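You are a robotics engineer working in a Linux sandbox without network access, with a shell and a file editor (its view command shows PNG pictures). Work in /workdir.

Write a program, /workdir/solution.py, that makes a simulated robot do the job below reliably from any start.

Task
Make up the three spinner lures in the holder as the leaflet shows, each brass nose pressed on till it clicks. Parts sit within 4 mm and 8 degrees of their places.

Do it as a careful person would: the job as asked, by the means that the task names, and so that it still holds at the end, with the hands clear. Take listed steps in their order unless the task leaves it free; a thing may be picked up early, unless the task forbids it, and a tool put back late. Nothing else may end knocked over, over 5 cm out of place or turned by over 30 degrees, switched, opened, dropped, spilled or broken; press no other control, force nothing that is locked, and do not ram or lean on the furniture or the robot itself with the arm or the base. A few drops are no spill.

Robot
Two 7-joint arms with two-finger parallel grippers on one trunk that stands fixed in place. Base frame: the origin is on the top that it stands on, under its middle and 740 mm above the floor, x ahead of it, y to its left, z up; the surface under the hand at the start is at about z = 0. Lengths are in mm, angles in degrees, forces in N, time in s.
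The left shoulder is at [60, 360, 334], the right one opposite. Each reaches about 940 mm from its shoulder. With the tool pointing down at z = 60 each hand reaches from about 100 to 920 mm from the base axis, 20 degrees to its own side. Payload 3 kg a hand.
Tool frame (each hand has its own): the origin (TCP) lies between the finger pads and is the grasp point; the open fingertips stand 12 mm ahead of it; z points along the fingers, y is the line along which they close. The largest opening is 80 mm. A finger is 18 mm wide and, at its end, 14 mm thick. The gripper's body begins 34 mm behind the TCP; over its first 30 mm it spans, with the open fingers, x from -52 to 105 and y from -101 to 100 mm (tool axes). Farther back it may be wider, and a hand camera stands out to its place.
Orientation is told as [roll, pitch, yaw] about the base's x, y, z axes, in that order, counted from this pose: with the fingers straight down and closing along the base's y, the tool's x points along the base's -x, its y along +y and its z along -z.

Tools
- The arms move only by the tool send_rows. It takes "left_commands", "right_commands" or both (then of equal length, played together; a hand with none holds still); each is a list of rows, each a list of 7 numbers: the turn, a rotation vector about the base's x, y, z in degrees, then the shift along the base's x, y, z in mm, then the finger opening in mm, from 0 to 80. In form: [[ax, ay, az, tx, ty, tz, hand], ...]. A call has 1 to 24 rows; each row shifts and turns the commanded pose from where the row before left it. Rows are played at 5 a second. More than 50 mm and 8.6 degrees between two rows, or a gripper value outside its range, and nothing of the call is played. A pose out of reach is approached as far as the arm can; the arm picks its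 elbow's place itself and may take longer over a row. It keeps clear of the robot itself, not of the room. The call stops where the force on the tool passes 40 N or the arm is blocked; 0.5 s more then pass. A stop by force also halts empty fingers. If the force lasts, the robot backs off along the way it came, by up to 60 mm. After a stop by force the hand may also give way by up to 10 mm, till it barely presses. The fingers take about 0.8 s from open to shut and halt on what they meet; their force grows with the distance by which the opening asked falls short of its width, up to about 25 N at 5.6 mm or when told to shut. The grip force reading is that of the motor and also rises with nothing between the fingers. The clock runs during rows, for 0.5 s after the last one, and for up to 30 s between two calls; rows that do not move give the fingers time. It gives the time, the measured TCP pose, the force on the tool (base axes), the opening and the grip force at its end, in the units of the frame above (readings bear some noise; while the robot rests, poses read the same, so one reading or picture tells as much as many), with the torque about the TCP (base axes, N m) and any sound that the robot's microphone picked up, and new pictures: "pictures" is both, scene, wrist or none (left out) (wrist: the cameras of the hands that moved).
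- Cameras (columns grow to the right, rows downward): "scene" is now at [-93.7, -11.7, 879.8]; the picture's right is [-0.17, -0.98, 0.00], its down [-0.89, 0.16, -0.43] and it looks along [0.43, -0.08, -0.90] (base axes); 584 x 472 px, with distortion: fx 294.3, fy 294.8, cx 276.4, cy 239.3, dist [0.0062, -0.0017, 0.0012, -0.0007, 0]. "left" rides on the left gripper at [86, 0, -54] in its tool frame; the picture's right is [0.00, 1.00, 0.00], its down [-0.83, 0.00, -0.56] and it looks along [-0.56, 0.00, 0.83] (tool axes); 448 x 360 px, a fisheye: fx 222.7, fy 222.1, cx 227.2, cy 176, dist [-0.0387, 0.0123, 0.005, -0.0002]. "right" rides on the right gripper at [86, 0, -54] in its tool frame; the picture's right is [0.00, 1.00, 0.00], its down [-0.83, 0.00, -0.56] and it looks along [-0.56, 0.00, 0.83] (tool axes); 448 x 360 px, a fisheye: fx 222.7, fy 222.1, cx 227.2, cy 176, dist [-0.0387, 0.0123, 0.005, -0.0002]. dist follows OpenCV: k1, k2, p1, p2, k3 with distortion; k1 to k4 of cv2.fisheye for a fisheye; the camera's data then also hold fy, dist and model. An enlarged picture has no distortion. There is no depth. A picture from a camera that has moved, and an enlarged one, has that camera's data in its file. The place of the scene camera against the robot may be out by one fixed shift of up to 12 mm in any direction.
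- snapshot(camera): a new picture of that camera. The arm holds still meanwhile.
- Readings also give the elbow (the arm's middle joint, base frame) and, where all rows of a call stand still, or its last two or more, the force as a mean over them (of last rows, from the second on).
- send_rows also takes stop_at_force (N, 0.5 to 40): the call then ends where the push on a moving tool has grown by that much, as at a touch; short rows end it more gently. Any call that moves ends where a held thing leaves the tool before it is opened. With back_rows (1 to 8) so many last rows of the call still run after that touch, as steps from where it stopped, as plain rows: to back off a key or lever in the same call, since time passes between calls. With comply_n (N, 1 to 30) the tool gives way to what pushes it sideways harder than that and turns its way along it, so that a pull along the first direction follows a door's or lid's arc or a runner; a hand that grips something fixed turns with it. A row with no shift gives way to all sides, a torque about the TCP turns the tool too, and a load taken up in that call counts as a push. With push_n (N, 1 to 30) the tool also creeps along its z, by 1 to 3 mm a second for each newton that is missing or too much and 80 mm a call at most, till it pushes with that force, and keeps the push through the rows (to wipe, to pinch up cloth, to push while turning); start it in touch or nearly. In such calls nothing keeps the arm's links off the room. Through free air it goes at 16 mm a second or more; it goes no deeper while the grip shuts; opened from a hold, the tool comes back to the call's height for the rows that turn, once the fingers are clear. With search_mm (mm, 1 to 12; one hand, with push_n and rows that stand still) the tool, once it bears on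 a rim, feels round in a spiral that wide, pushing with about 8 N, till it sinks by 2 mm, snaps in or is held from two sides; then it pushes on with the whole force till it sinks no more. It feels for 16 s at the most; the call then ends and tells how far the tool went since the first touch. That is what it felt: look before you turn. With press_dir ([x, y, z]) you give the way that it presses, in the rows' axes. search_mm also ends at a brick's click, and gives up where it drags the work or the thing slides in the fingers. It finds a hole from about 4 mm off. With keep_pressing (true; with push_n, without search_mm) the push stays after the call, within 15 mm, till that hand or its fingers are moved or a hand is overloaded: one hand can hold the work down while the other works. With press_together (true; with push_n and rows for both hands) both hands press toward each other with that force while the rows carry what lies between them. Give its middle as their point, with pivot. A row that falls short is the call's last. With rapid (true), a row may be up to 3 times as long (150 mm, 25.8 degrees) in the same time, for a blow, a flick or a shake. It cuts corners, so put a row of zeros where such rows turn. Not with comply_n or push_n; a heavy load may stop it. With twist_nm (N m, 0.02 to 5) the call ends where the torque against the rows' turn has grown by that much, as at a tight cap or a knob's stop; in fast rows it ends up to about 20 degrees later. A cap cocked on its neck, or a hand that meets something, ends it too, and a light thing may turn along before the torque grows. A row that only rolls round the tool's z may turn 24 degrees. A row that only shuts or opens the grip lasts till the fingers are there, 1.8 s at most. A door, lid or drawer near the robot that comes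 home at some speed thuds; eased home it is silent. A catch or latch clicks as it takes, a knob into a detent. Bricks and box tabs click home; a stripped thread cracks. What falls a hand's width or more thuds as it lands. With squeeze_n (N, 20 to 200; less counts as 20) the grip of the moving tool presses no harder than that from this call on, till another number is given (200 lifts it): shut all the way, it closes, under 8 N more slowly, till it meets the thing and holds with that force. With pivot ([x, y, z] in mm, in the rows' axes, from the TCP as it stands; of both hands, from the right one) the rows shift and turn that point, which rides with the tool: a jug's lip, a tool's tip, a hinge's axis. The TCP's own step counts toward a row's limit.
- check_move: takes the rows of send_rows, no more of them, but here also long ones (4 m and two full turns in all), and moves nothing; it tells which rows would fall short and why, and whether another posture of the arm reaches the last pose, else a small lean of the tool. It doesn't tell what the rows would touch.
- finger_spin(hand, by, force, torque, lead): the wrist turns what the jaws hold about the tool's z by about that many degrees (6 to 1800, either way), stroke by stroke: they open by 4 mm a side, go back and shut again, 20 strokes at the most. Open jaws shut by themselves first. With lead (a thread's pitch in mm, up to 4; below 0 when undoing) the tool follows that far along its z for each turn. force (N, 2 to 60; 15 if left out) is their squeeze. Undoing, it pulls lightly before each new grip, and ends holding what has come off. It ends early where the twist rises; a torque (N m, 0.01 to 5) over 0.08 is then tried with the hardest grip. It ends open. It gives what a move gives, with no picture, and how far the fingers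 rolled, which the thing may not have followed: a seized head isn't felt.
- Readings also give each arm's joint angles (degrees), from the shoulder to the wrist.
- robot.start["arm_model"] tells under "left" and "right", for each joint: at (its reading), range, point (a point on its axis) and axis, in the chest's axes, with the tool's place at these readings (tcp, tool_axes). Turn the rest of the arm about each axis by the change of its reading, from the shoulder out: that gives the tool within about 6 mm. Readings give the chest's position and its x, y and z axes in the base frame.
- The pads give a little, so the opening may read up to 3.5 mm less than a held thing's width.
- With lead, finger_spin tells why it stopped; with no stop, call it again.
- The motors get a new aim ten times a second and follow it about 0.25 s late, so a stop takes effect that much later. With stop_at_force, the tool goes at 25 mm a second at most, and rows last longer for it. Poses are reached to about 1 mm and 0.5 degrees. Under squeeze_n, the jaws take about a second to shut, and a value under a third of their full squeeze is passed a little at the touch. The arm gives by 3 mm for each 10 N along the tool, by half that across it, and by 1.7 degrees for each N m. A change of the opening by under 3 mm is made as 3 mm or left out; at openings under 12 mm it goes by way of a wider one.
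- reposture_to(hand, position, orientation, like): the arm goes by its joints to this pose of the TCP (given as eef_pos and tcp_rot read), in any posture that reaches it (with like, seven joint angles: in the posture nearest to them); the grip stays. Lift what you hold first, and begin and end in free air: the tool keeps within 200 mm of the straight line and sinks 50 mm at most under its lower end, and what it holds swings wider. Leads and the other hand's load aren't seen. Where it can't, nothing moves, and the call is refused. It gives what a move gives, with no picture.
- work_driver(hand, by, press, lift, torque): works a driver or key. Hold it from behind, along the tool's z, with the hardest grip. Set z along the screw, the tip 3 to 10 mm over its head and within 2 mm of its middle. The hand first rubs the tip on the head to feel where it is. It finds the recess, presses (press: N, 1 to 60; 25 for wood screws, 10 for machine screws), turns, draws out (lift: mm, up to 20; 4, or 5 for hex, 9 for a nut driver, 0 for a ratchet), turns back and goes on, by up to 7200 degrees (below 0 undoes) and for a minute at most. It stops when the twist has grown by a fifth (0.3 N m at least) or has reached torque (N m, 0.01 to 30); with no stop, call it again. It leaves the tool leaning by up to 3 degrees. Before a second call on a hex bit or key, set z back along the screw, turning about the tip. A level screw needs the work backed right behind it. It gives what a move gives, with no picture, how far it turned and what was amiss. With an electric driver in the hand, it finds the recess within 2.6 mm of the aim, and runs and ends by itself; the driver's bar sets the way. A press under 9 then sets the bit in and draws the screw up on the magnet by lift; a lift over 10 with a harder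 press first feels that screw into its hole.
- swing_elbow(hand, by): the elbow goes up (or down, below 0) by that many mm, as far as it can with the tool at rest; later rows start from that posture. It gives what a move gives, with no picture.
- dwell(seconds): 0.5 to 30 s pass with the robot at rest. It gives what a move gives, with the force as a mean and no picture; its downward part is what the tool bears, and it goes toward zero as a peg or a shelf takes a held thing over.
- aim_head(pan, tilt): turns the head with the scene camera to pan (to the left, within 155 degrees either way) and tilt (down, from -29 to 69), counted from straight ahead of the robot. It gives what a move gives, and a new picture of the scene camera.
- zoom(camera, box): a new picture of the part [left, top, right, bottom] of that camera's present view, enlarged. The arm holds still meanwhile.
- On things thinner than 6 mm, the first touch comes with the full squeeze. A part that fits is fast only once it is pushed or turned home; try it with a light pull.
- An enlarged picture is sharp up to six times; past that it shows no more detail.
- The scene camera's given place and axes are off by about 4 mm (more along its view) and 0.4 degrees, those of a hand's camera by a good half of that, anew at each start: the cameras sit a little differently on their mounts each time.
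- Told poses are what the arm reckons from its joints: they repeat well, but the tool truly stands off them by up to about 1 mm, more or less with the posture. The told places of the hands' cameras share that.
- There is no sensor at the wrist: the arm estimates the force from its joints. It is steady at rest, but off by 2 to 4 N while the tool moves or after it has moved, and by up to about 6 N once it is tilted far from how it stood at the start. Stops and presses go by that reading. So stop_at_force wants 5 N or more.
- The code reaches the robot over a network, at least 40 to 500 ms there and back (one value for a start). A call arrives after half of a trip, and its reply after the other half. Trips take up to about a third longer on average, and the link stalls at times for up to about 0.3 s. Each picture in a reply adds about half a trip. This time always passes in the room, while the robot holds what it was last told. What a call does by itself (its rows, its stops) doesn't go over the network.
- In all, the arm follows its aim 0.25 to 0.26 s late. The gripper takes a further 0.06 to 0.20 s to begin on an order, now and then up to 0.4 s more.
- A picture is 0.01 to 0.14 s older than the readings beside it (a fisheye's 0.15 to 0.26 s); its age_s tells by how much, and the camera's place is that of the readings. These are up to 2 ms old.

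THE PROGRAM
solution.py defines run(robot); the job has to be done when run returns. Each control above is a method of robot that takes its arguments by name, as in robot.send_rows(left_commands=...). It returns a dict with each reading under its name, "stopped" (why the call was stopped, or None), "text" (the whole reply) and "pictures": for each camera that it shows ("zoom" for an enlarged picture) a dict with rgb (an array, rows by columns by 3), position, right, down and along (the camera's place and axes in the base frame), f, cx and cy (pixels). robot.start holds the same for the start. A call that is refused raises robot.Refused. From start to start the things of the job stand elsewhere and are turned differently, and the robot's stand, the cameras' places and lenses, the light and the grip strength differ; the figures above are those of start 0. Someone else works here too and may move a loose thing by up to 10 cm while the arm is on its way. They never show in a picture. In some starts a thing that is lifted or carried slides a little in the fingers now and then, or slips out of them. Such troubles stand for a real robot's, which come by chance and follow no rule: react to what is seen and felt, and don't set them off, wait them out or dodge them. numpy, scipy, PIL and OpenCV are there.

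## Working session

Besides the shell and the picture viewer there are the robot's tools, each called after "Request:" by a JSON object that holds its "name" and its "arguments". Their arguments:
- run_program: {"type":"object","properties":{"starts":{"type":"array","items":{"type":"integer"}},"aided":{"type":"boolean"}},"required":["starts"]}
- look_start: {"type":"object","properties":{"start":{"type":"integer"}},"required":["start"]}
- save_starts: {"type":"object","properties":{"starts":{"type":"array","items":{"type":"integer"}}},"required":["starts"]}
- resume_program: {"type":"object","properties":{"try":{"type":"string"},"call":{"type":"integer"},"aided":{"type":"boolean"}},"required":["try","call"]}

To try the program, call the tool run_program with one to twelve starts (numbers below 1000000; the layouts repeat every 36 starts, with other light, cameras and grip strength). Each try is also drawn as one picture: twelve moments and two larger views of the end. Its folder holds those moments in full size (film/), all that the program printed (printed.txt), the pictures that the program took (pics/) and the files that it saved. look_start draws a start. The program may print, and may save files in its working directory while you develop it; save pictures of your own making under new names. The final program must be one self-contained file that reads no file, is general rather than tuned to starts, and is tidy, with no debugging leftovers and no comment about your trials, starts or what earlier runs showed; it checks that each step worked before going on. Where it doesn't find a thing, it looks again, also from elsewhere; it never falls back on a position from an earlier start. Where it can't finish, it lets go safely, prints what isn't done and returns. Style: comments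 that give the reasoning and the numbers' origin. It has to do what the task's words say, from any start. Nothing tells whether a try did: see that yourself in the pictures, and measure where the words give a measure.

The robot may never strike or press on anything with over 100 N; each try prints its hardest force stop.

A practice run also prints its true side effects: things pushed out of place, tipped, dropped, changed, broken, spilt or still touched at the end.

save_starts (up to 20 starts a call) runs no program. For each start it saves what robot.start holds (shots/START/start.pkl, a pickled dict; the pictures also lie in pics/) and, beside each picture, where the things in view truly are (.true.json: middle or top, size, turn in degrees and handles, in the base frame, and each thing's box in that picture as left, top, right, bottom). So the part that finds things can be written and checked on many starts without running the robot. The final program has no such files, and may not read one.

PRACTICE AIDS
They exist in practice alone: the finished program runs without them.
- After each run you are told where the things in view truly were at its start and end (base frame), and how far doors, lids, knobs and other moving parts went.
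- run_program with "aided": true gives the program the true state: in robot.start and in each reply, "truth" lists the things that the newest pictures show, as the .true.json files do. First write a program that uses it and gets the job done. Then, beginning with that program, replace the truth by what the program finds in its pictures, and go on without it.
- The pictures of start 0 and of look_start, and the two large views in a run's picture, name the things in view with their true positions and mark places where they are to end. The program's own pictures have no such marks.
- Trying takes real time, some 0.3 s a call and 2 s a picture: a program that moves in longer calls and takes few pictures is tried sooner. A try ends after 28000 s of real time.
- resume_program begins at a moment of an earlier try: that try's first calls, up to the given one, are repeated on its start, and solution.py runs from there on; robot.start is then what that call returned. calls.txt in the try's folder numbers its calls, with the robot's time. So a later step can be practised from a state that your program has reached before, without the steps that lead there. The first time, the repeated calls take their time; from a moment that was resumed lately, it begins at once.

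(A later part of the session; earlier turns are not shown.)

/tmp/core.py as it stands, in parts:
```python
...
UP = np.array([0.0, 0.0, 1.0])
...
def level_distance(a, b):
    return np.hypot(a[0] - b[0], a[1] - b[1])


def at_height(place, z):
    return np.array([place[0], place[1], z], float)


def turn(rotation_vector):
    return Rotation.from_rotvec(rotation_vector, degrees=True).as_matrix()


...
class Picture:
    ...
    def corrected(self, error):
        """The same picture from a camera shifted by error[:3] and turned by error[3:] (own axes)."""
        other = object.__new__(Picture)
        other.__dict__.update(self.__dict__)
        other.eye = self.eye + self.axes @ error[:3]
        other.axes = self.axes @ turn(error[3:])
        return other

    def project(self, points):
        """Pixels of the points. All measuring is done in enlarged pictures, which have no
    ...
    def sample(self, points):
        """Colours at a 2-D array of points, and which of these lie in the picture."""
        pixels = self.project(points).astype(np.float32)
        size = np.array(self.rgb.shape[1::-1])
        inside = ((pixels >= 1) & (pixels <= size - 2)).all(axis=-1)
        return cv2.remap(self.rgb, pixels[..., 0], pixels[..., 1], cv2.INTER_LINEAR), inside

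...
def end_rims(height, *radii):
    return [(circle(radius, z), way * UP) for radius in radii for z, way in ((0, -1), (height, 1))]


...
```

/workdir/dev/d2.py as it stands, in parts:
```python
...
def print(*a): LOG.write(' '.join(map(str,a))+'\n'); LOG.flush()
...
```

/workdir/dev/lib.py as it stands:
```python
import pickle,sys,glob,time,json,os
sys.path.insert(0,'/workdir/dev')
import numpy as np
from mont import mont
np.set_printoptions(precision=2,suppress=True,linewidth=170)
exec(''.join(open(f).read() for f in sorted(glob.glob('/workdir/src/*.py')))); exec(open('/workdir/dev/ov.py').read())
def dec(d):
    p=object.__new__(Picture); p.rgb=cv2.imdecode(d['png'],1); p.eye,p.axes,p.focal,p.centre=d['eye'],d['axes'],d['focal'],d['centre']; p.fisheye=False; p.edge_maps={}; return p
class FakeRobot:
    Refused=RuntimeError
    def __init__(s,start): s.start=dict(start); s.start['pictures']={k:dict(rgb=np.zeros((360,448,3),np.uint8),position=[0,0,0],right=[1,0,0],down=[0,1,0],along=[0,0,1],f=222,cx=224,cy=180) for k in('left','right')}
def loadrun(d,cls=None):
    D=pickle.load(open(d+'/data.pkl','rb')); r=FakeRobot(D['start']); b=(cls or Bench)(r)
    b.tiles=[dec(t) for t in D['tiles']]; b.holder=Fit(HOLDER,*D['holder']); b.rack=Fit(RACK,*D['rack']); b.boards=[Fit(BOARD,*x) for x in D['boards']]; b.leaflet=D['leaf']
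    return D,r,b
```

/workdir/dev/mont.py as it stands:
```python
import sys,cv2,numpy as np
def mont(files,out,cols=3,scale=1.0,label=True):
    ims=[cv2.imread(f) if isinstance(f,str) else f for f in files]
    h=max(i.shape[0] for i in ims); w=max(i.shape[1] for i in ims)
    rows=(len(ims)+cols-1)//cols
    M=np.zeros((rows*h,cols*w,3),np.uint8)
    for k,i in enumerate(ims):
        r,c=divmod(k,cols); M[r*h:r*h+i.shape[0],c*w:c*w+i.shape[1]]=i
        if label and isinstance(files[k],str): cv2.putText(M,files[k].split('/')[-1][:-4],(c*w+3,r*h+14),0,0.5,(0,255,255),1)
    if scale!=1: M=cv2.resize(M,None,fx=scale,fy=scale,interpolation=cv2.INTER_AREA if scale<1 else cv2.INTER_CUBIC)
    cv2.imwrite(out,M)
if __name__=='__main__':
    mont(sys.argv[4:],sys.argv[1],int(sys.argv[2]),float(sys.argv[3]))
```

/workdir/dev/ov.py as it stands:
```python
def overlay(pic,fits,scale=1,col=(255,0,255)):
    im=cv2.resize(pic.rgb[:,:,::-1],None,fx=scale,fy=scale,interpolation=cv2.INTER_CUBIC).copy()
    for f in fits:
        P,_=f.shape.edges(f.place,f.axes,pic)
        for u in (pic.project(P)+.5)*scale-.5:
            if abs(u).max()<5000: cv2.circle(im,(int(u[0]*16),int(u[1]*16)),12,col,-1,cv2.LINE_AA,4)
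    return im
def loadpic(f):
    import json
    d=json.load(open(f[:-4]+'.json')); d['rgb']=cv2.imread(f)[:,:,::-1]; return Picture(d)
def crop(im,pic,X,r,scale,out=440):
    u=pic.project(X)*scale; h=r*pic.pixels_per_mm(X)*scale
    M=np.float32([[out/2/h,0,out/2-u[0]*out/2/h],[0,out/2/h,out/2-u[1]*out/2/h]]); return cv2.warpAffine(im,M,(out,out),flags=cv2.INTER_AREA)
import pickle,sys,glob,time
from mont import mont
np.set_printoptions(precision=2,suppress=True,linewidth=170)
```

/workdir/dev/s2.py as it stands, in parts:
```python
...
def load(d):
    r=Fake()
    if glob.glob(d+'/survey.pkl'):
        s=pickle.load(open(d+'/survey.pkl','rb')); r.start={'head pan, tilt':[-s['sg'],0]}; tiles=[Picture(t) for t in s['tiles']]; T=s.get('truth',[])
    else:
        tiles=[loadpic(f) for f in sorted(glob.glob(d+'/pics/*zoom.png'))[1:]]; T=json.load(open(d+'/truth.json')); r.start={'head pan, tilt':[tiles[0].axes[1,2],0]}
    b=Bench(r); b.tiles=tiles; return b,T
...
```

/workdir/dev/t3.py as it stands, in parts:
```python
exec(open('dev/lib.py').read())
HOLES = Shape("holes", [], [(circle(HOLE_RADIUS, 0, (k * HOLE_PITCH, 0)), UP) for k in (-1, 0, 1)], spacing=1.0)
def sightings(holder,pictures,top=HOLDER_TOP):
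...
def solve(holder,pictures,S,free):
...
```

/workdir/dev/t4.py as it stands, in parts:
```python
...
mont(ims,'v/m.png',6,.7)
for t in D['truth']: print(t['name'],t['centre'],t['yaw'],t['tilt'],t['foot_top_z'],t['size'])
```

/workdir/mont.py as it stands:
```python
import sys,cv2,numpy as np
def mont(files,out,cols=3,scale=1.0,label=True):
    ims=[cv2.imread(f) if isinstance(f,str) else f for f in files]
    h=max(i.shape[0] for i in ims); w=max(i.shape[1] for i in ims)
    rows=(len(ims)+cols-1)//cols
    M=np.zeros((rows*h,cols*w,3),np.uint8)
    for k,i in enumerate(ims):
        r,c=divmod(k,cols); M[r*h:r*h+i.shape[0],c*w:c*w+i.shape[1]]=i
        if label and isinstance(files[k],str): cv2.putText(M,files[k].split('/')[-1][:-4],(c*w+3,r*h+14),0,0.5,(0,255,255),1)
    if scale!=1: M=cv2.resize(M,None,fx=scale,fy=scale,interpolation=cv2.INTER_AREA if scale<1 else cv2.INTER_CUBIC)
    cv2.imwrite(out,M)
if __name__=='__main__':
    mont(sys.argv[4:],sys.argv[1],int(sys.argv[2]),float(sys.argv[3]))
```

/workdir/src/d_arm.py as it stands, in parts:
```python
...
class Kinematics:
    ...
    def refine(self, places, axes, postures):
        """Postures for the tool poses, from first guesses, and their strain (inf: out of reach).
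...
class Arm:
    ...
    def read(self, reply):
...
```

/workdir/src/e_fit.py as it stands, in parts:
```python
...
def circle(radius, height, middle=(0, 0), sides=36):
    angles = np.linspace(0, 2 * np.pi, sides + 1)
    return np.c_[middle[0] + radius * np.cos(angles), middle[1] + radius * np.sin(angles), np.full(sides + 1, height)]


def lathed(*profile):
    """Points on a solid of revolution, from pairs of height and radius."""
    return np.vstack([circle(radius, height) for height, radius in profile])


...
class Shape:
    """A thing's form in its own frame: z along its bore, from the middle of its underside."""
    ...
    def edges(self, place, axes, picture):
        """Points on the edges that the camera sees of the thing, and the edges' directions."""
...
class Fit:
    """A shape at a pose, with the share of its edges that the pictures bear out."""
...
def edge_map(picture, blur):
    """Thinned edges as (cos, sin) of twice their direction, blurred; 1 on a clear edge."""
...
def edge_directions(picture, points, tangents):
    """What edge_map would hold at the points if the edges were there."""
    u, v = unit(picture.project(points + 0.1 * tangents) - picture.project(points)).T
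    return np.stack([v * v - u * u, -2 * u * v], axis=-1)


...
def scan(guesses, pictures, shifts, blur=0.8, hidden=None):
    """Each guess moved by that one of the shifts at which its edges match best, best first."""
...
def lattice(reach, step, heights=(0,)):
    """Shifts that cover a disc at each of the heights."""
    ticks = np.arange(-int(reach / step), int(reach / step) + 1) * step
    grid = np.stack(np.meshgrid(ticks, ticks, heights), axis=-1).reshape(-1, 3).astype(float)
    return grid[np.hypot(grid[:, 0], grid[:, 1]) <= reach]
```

```bash
cd /workdir; grep -h "setback\|None" runs/01[78]*/log.txt | grep -v "^cal" | cut -c1-150 | sort | uniq -c | sort -rn | head -20; grep -c "^cal.*None" runs/01[78]*/log.txt | tr '\n' ' ' | sed 's/runs.01._start//g; s/.log.txt//g'; cat > dev/t5.py <<'E'
exec(open('dev/lib.py').read())
ims=[]
for d in sorted(glob.glob('runs/01[678]*'),key=lambda s:s[-3:]):
    D,r,b=loadrun(d); p=dec(D['leaflet']); foot,dr=b.leaflet
    u,v=np.meshgrid(np.linspace(-215,215,470),np.linspace(1,0,300))
    P=foot+u[...,None]*dr*b.side*b.side+v[...,None]*(96*b.behind_leaflet+265*UP)
    im=p.sample(P)[0][:,::b.side,::-1].copy(); cv2.putText(im,d[-3:],(400,20),0,.6,(0,0,255),2); ims.append(im)
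mont(ims,'v/m.png',4,1)
E
rm -f v/m.png; python3 dev/t5.py
```

```text
      5   setback the left arm fell short
      1 look 0.47 [ 30. 281.] None 6.1
      1 look 0.42 [-46.5 233. ] None 7.7
      1 look 0.41 [-21. 188.] None 3.4
      1 look 0.24 [-108.   186.5] None 0.6
      1 look 0.18 [271.5  72.5] None 34.3
      1 look 0.17 [ 27. -58.] None 1.2
      1 look 0.12 [ 22.5 -56.5] None 1.4
      1 look 0.1 [-25.5  53. ] None 1.8
      1   setback the right arm refused a move: it found no way there; nothing moved (90, 30, 55)
      1   setback the right arm refused a move: it found no way there; nothing moved (330, 30, 55)
      1   setback the right arm refused a move: it found no way there; nothing moved (330, 0, 55)
      1   setback the right arm refused a move: it found no way there; nothing moved (30, 30, 85)
      1   setback the right arm refused a move: it found no way there; nothing moved (30, 30, 55)
      1   setback the right arm refused a move: it found no way there; nothing moved (30, 15, 55)
      1   setback the right arm refused a move: it found no way there; nothing moved (30, 0, 55)
      1   setback the right arm refused a move: it found no way there; nothing moved (270, 0, 55)
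      1   setback the right arm refused a move: it found no way there; nothing moved (240, 0, 55)
      1   setback the right arm refused a move: it found no way there; nothing moved (210, -15, 55)
      1   setback the right arm refused a move: it found no way there; nothing moved (150, 0, 55)
108:0 109:0 110:0 113:0 114:0 115:0 116:0 117:0 118:0 119:0 120:0 121:0 122:0 123:0 124:0 125:0 126:0 127:0 
```

View /workdir/v/m.png

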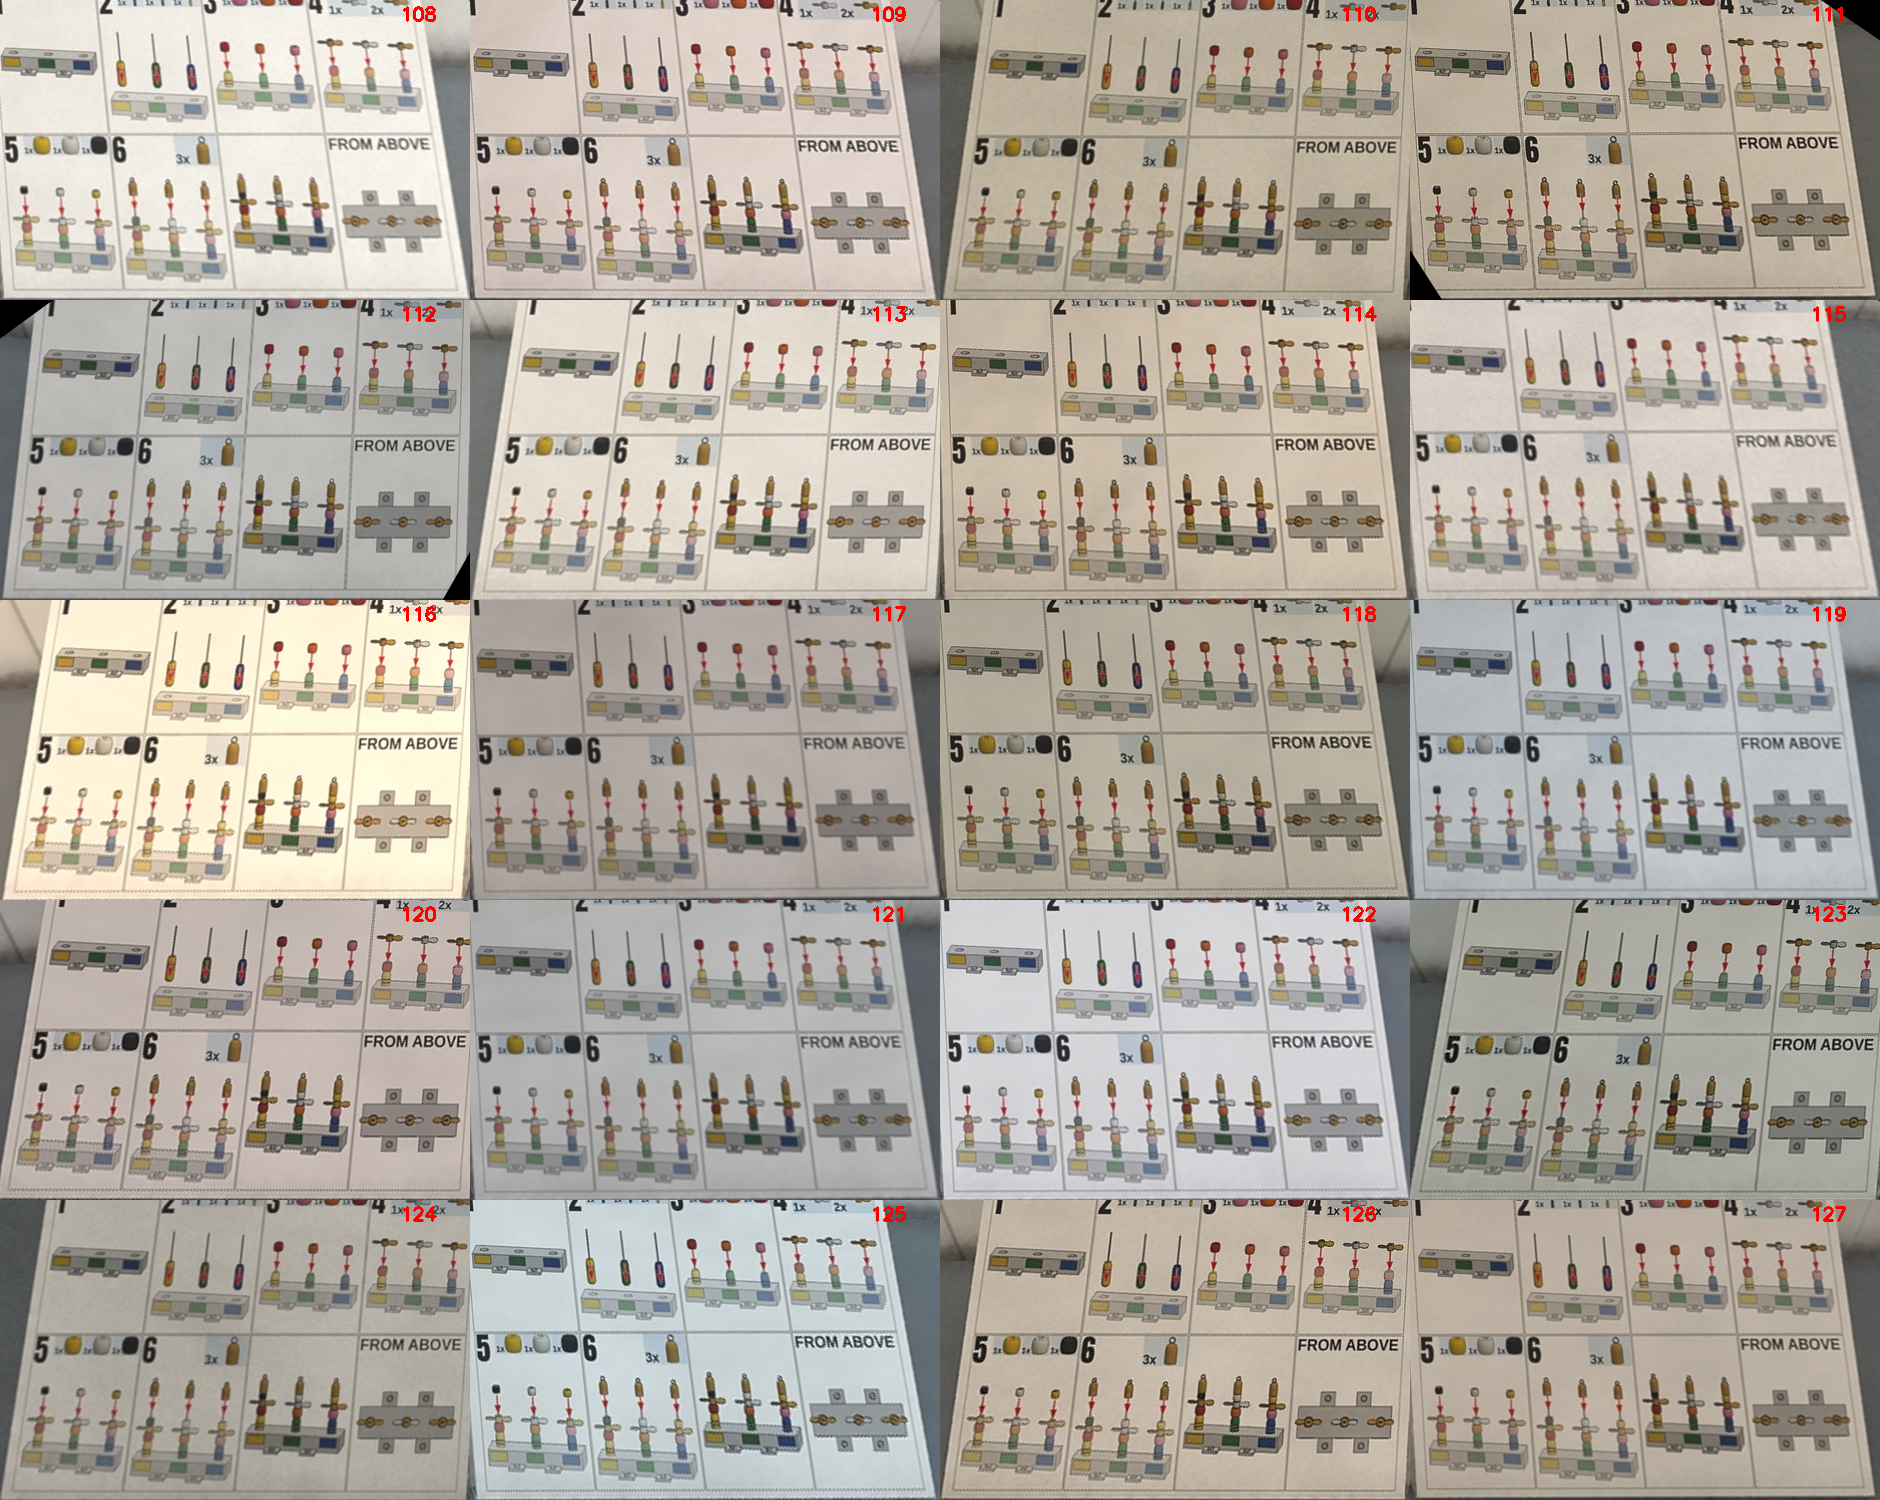

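```bash
cd /workdir; for f in runs/01[78]*/log.txt; do if grep -q "setback\|None" $f; then echo $f; grep -B1 -A1 "setback\|None" $f | sed 's/np.float64//; s/the right arm refused a move: it found no way there; nothing moved/R refused/' | cut -c1-110; fi; done; grep -h "fell short\|fall short\|short" runs/01[78]*/calls.txt | head -5; tail -3 runs/017_start108/calls.txt | cut -c1-300
```

```text
runs/017_start110/log.txt
look 0.47 [258.  264.5] ('left', 34, (300, 15, 55)) 9.8
  setback R refused (150, 0, 55)
look 0.3 [-48.  330.5] ('right', 43, (120, -15, 55)) 40.1
runs/017_start113/log.txt
look 0.44 [-58.5 552.5] ('right', 33, (90, -15, 55)) 3.9
  setback R refused (330, 0, 55)
look 0.49 [250.5 573.5] ('left', 36, (330, 0, 55)) 19.1
runs/017_start114/log.txt
look 0.42 [265.5 131. ] ('right', 31, (30, 15, 55)) 7.4
  setback R refused (0, 30, 55)
  setback R refused (120, 15, 55)
  setback R refused (0, 30, 85)
look 0.41 [-21. 188.] None 3.4
look 0.45 [136.5 200. ] ('right', 34, (0, 15, 55)) 8.3
runs/017_start115/log.txt
look 0.44 [342. 233.] ('left', 33, (330, 0, 55)) 6.7
  setback the left arm refused a move: it found no way there; nothing moved (240, 0, 55)
look 0.42 [-24. 320.] ('left', 37, (210, 0, 55)) 16.1
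--
look 0.33 [130.5 572. ] ('left', 33, (210, 15, 55)) 6.8
  setback the left arm fell short
look 0.11 [ 64.5 581. ] ('left', 32, (180, 15, 55)) 9.5
  setback the left arm fell short
look 0.21 [-33. 611.] ('left', 33, (150, 30, 55)) 7.4
  setback the left arm fell short
look 0.43 [-33. 650.] ('right', 53, (330, 30, 55)) 13.4
runs/017_start118/log.txt
look 0.47 [223.5 587. ] ('left', 32, (0, 0, 55)) 13.7
  setback the left arm fell short
look 0.49 [297. 593.] ('left', 33, (30, -15, 55)) 11.6
  setback the left arm fell short
look 0.3 [ -4.5 653. ] ('right', 33, (330, 30, 55)) 16.4
runs/018_start119/log.txt
cal right 180 (39, ((210.0), -12, 60), array([  26.02,    2.43,    0.11,  160.44,   -1.67,   29.11, -182.33]))
  setback no clear way for the right arm ((285.0), 30, 60)
cal right 240 (62, ((300.0), 30, 90), array([  8.91,  -0.15,   0.06, 159.61,  44.68,  41.58,  29.57]))
--
look 0.43 [274.5 176. ] ('left', 31, (270, 30, 55)) 5.9
look 0.24 [-108.   186.5] None 0.6
look 0.45 [ 22.5 290. ] ('left', 32, (270, 0, 55)) 6.0
runs/018_start121/log.txt
cal right 60 (42, ((90.0), 15, 60), array([ 47.24,   1.65,  -0.11, 161.81, -21.08,  29.3 , -23.31]))
  setback no clear way for the right arm ((180.0), -12, 60)
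cal right 120 (52, ((180.0), -25, 90), array([  34.16,    3.14,   -0.03,  152.67,   18.95,   46.88, -161.65]))
cal right 180 (41, ((210.0), -12, 60), array([  42.6 ,    1.44,    0.06,  161.97,    5.49,   28.41, -172.44]))
  setback no clear way for the right arm ((300.0), 30, 60)
cal right 240 (58, ((270.0), -25, 90), array([  52.24,    2.78,    1.21,  153.25,  -20.43,   46.37, -199.47]))
--
look 0.36 [195.   33.5] ('left', 37, (330, 30, 55)) 8.0
  setback R refused (30, 15, 55)
  setback R refused (30, 0, 55)
  setback R refused (120, 0, 55)
look 0.18 [271.5  72.5] None 34.3
  setback R refused (90, 30, 55)
look 0.34 [175.5 111.5] ('left', 38, (330, 15, 55)) 17.8
runs/018_start122/log.txt
cal left 300 (33, ((330.0), 0, 60), array([ 62.46,  37.1 ,   0.69, 103.7 ,  -0.65,  39.21,  33.53]))
look 0.12 [ 22.5 -56.5] None 1.4
look 0.4 [163.5  29. ] ('right', 38, (60, 15, 55)) 24.3
look 0.47 [238.5  77. ] ('right', 31, (30, 15, 55)) 8.7
  setback R refused (210, -15, 55)
  setback R refused (30, 30, 55)
  setback R refused (30, 30, 85)
look 0.42 [-46.5 233. ] None 7.7
look 0.45 [ 51.  273.5] ('right', 34, (60, 30, 55)) 6.1
runs/018_start123/log.txt
cal right 300 (33, ((240.0), 0, 60), array([  62.96,   38.34,    0.27,  101.41,   -0.26,   40.26, -176.61]))
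look 0.1 [-25.5  53. ] None 1.8
look 0.12 [ 6.  60.5] ('right', 121, (30, 30, 125)) 10.4
--
look 1 [226.64 457.99] ('right', 42, (330, 0, 85)) 8.0
  setback R refused (0, 0, 55)
look 0.3 [-42.  465.5] ('right', 32, (330, 15, 55)) 5.3
runs/018_start125/log.txt
look 1 [187.39 394.99] ('left', 42, (240, 15, 85)) 4.0
  setback the left arm refused a move: it found no way there; nothing moved (150, -15, 55)
  setback the left arm refused a move: it found no way there; nothing moved (0, 15, 55)
look 0.42 [-31.5 402.5] ('left', 38, (30, 15, 55)) 10.3
runs/018_start126/log.txt
look 0.12 [204. 551.] ('right', 34, (120, 15, 55)) 5.2
  setback the right arm fell short
look 0.48 [ 28.5 641. ] ('left', 33, (0, 30, 55)) 16.7
runs/018_start127/log.txt
cal left 300 (34, ((330.0), 0, 60), array([ 62.52,  34.2 ,   0.69, 109.03,  -0.65,  36.78,  33.61]))
look 0.17 [ 27. -58.] None 1.2
look 0.14 [78. 11.] ('right', 52, (30, 30, 85)) 20.7
look 0.45 [312.  98.] ('right', 32, (30, 15, 55)) 6.0
  setback R refused (270, 0, 55)
  setback R refused (240, 0, 55)
  setback R refused (330, 30, 55)
look 0.47 [ 30. 281.] None 6.1
look 0.46 [216. 299.] ('right', 35, (0, 0, 55)) 10.3
165 234.3 s zoom
166 237.0 s reposture_to
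167 239.5 s reposture_to
```

```bash
cd /workdir; ls runs/018_start127/film | head -20; python3 mont.py v/m.png 2 1 runs/018_start127/film/$(ls runs/018_start127/film | sed -n 5p) runs/018_start127/film/$(ls runs/018_start127/film | sed -n 8p)
```

```text
00_0s.png
01_22s.png
02_32s.png
03_53s.png
04_73s.png
05_86s.png
06_104s.png
07_118s.png
08_141s.png
09_168s.png
10_188s.png
11_220s.png
```

View /workdir/v/m.png

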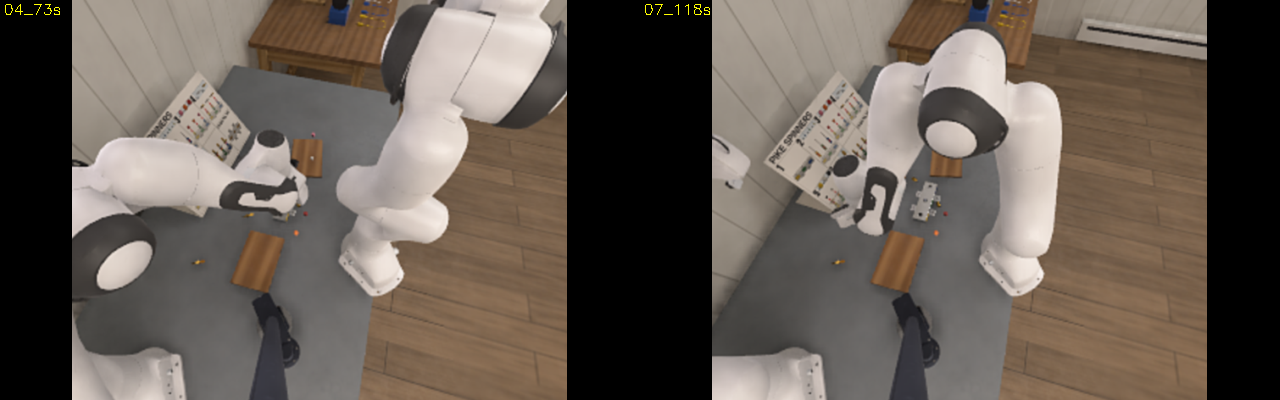

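```bash
cd /workdir; cat > dev/t6.py <<'E'
exec(open('dev/t3.py').read().split("if __name__")[0])
Z=[];E=[];cal={}
for d in sorted(glob.glob('runs/01[678]*'),key=lambda s:s[-3:]):
  D,r,b=loadrun(d); H=[]
  for side,P in D['cal'].items():
    P=[dec(p) for p in P]; S=sightings(b.holder,P)
    x,sd,rms=solve(b.holder,P,S,1); Z.append((x[9],sd[9]))
    x,sd,rms=solve(b.holder,P,S,0); E.append(np.r_[x[:6],rms,x[11:].std(),len(S)/len(P)]); H.append(x[6:9]); cal[d,side]=x[:9]
  dd=np.r_[H[0][:2]-H[1][:2],0]; hh=np.r_[H[1][:2]-b.holder.place[:2],0]
  print(d[-3:],'near-far n,w',np.array([dd@b.inward,dd@b.along,H[0][2]-H[1][2]]),'far-head',np.array([hh@b.inward,hh@b.along]),'rms',np.array([E[-2][6:],E[-1][6:]]).ravel())
Z=np.array(Z); print('top',np.average(Z[:,0],weights=Z[:,1]**-2),(Z[:,1]**-2).sum()**-.5); E=np.array(E); print(E.mean(0),E.std(0))
pickle.dump(cal,open('dev/cal.pkl','wb'))
E
python3 dev/t6.py
```

```text
108 near-far n,w [-0.43 -1.47  0.26] far-head [  0.49 -16.4 ] rms [0.06 0.14 3.   0.1  0.13 2.83]
109 near-far n,w [-0.54 -1.82  0.24] far-head [-0.3  -3.56] rms [0.04 0.2  3.   0.04 0.1  2.83]
110 near-far n,w [0.85 2.07 0.16] far-head [-3.6  -5.99] rms [0.08 0.26 3.   0.13 0.33 3.  ]
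111 near-far n,w [ 1.69  1.17 -0.37] far-head [ 1.66 -1.26] rms [0.11 0.26 3.   0.05 0.23 3.  ]
112 near-far n,w [ 1.9   0.77 -0.11] far-head [-7.63 -2.27] rms [0.03 0.09 3.   0.05 0.17 3.  ]
113 near-far n,w [ 1.25  1.19 -0.08] far-head [-2.26 -7.45] rms [0.07 0.16 3.   0.07 0.14 3.  ]
114 near-far n,w [ 0.44 -1.12 -0.3 ] far-head [-5.06  2.52] rms [0.07 0.21 3.   0.12 0.27 2.83]
115 near-far n,w [-1.03 -0.81  0.23] far-head [-8.68 -0.26] rms [0.1  0.22 3.   0.06 0.14 3.  ]
116 near-far n,w [ 0.1  -1.46  0.53] far-head [ 4.16 11.11] rms [0.11 0.13 3.   0.05 0.33 3.  ]
117 near-far n,w [-0.28 -0.96 -0.14] far-head [ -4.19 -14.16] rms [0.03 0.12 3.   0.04 0.12 2.83]
118 near-far n,w [1.14 1.38 0.24] far-head [0.16 8.01] rms [0.08 0.16 3.   0.06 0.13 3.  ]
119 near-far n,w [ 0.36  1.15 -0.12] far-head [ 1.75 -2.04] rms [0.07 0.19 3.   0.05 0.14 3.  ]
120 near-far n,w [-0.84 -0.54  0.12] far-head [ -4.48 -15.59] rms [0.04 0.13 3.   0.03 0.08 3.  ]
121 near-far n,w [-0.99 -0.1   0.15] far-head [-9.02 -4.85] rms [0.09 0.17 3.   0.09 0.23 3.  ]
122 near-far n,w [-1.26 -0.78  0.17] far-head [-4.48 -5.94] rms [0.09 0.22 2.83 0.04 0.21 2.83]
123 near-far n,w [ 0.42  2.02 -0.33] far-head [ -0.89 -15.64] rms [0.06 0.16 3.   0.04 0.13 3.  ]
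124 near-far n,w [-0.05  0.71 -0.17] far-head [ 1.88 -5.51] rms [0.13 0.22 2.83 0.09 0.35 3.  ]
125 near-far n,w [ 0.57 -1.53 -0.03] far-head [ 1.62 -8.79] rms [0.08 0.18 2.83 0.17 0.32 3.  ]
126 near-far n,w [0.96 1.89 0.15] far-head [ -7.85 -13.55] rms [0.08 0.18 2.5  0.04 0.07 3.  ]
127 near-far n,w [-1.1   2.24 -0.05] far-head [-9.89 13.42] rms [0.08 0.15 2.83 0.06 0.21 2.67]
top 24.080767913570106 0.13996896361730887
[ 0.29  0.36  0.52 -0.04  0.   -0.03  0.07  0.18  2.94] [1.42 1.65 2.31 0.16 0.13 0.13 0.03 0.07 0.11]
```

```bash
cd /workdir; cat > dev/data.py <<'E'
exec(open('dev/lib.py').read())
cal=pickle.load(open('dev/cal.pkl','rb'))
def looks(runs=None):
  for d in sorted(glob.glob('runs/01[678]*'),key=lambda s:s[-3:]):
    if runs and d[-3:] not in runs: continue
    D,r,b=loadrun(d)
    c=np.mean([cal[d,s][6:8] for s in('left','right')],axis=0); shift=np.r_[c-b.holder.place[:2],0]
    for i,l in enumerate(D['looks']):
        P=[dec(p).corrected(cal[d,l['side']][:6]) for p in l['pics']]
        X=l['place']+shift
        T=[t for t in D['truth'] if 'board' not in t['name'] and 'rack' not in t['name'] and level_distance(t['centre'],X)<24]
        t=min(T,key=lambda t:level_distance(t['centre'],X)) if T else None
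        yield dict(id=d[-3:]+'.%d'%i,P=P,X=X,t=t,s=l['strength'],b=b,shift=shift,T=T,D=D)
E
cat > dev/t7.py <<'E'
exec(open('dev/data.py').read())
from scipy.optimize import minimize
def mk(kind,v):
    if kind=='nose':
        return Shape('nose',[lathed((0,v[0]),(v[1],v[0]),(v[2],v[3]),(v[4],v[5]))],[(circle(v[6],0),-UP)])
    if kind=='prop':
        def blade(way):
            outline=[(5,v[1]),(v[2],v[3]),(v[4],v[5]),(v[6],v[7])]; p=np.radians(v[8]*10)
            return np.array([(way*a,way*s*h*np.cos(p)-way*k*np.sin(p),5+s*h*np.sin(p)+k*np.cos(p)) for a,h in outline for s in(-1,1) for k in(-v[9],v[9])])
        return Shape('prop',[lathed((0,v[0]-.4),(.4,v[0]),(9.6,v[0]),(10,v[0]-.4)),blade(1),blade(-1)],end_rims(10,v[10]))
    if kind in('big','small'):
        D,H=(16,14) if kind=='big' else (13,11)
        b=[(0,v[0]),(.07*H,v[1]),(.2*H,v[2]),(.5*H,v[3])]; b+=[(H-h,r) for h,r in b]
        return Shape(kind,[lathed(*b)],end_rims(H,v[4]))
    if kind=='body':
        return Shape('body',[lathed((14,v[0]),(v[1],v[0]),(40,v[2])),lathed((40,v[3]),(v[4],v[3]),(90,v[5]))])
V=dict(nose=[6.6,14.5,18.5,5,21.5,2.3,2.8],prop=[5.3,2.3,12,4.8,17,4.8,22,2,3.5,.4,1.85],big=[5.3,6.6,7.6,8,1.85],small=[4.3,5.3,6.2,6.5,1.85],body=[7,32,4.5,1,87,.3])
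kind=sys.argv[1]; key=dict(nose='nose',prop='prop',big='big',small='small',body='body')[kind]
I=[l for l in looks() if l['t'] and key in l['t']['name'] and l['t']['tilt'] in (0,90) and len(l['T'])==1][::2][:18]
v=np.array(V[kind],float); S=mk(kind,v)
for l in I:
    t=l['t']; c=np.array(t['centre'])
    if kind=='nose': G=[Fit(S,c-A@[0,0,13.5],A) for y in range(0,360,10) for A in [turn(y*UP)@turn([0,90,0])]]
    else: G=[Fit(S,at_height(c,t['foot_top_z'][0]),turn(t['yaw']*UP))]
    l['f']=scan(G,l['P'],lattice(4,.5,(-1,0,1)))[0]
def score(v):
    S=mk(kind,v); tot=[]
    for l in I:
        for p in l['P']:
            pts,tg=S.edges(l['f'].place,l['f'].axes,p); px=p.project(pts).astype(np.float32)
            f=cv2.remap(edge_map(p,1.5),px[:,:1],px[:,1:],cv2.INTER_LINEAR)[:,0]
            tot.append((f*edge_directions(p,pts,tg)).sum(1).mean())
    return -np.mean(tot)
for it in range(4):
    S=mk(kind,v)
    for l in I: l['f']=refine(replace(l['f'],shape=S),l['P'],(2,2,2),(3,3,5) if kind!='body' else (.5,.5,0))
    print(kind,v,'share %.2f'%np.mean([l['f'].share for l in I]),'score %.3f'%score(v),flush=True)
    if it==3: break
    for k in range(len(v)):
        ds=np.array([-1.2,-.6,-.3,-.15,0,.15,.3,.6,1.2])*(1 if v[k]>10 else .5); sc=[score(v+d*np.eye(len(v))[k]) for d in ds]; v[k]+=ds[np.argmin(sc)]
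e=np.array([l['f'].place+l['f'].axes@[0,0,l['t']['size'][2]/2]-l['t']['centre'] for l in I]); print('err',e.mean(0),e.std(0),'tilt',np.array([l['f'].tilt for l in I]))
ims=[crop(overlay(l['P'][0],[l['f']],3),l['P'][0],l['f'].middle+(20*UP if kind=='body' else 0),dict(nose=17,prop=25,big=11,small=9,body=40)[kind],3,380) for l in I[:5]]
mont(ims,'v/%s.png'%kind,5,1)
E
(python3 dev/t7.py nose; python3 dev/t7.py big; python3 dev/t7.py body) > /tmp/a.txt 2>&1 & (python3 dev/t7.py prop; python3 dev/t7.py small) > /tmp/b.txt 2>&1; wait; cat /tmp/a.txt /tmp/b.txt; rm -f v/m.png; python3 mont.py v/m.png 1 .8 v/nose.png v/prop.png v/big.png v/body.png
```

```text
nose [ 6.6 14.5 18.5  5.  21.5  2.3  2.8] share 0.67 score -0.612
nose [ 6.45 14.35 18.35  5.08 20.9   2.22  2.2 ] share 0.83 score -0.755
nose [ 6.37 14.2  18.2   5.15 20.75  2.3   2.35] share 0.85 score -0.785
nose [ 6.3  14.2  18.2   5.15 20.75  2.15  2.35] share 0.86 score -0.793
err [-0.14 -0.14 -0.09] [0.78 0.78 0.39] tilt [88.21 92.13 90.56 86.07 88.96 89.32 90.84 91.52 87.28 90.88 90.54 88.39 90.78 88.79 90.89 88.   89.29 90.58]
big [5.3  6.6  7.6  8.   1.85] share 0.79 score -0.730
big [5.6  6.75 7.45 7.7  1.78] share 0.85 score -0.794
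big [5.45 6.83 7.45 7.78 1.78] share 0.86 score -0.796
big [5.45 6.83 7.45 7.78 1.78] share 0.86 score -0.796
err [-0.55  0.03  0.3 ] [1.   0.88 0.63] tilt [0.88 1.41 1.07 0.66 1.01 3.42 0.6  0.49 1.66 1.02 2.81 2.93 1.44 1.5  1.13 1.02 1.21 0.08]
body [ 7.  32.   4.5  1.  87.   0.3] share 0.81 score -0.768
body [ 6.92 31.85  4.8   1.07 85.8   0.  ] share 0.84 score -0.793
body [ 6.85 31.7   4.8   1.07 86.1   0.  ] share 0.84 score -0.795
body [ 6.85 31.4   4.88  1.07 86.25  0.  ] share 0.84 score -0.796
err [-0.64 -0.16  1.2 ] [1.   0.83 0.64] tilt [0.28 0.23 0.5  0.33 0.31 0.37 0.33 0.04 0.21 0.17 0.31 0.18 0.12 0.23 0.26 1.01 0.2  0.05]
prop [ 5.3   2.3  12.    4.8  17.    4.8  22.    2.    3.5   0.4   1.85] share 0.63 score -0.608
prop [ 5.38  2.45 13.2   4.72 17.6   4.5  21.4   2.6   3.58  0.4   1.78] share 0.70 score -0.669
prop [ 5.38  2.6  13.5   4.8  18.2   4.35 21.1   2.52  3.65  0.4   1.78] share 0.71 score -0.688
prop [ 5.38  2.67 13.8   4.8  19.4   4.05 21.1   1.92  3.65  0.4   1.78] share 0.77 score -0.718
err [-0.04 -0.08  0.16] [0.97 1.02 0.54] tilt [0.37 0.83 0.87 0.74 1.14 0.77 0.81 0.54 1.29 0.89 0.77 1.   0.54 0.31 0.82 1.26 0.77 1.02]
small [4.3  5.3  6.2  6.5  1.85] share 0.81 score -0.741
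small [4.9  5.45 6.12 6.42 1.78] share 0.84 score -0.780
small [4.82 5.53 6.05 6.42 1.78] share 0.85 score -0.786
small [4.82 5.53 6.05 6.42 1.78] share 0.85 score -0.786
err [-0.28 -0.17 -0.56] [1.03 0.84 0.75] tilt [1.75 0.53 3.39 1.08 1.03 0.63 0.46 1.59 0.58 3.23 0.77 0.71 0.47 2.14 0.32 1.55 0.18 3.24]
```

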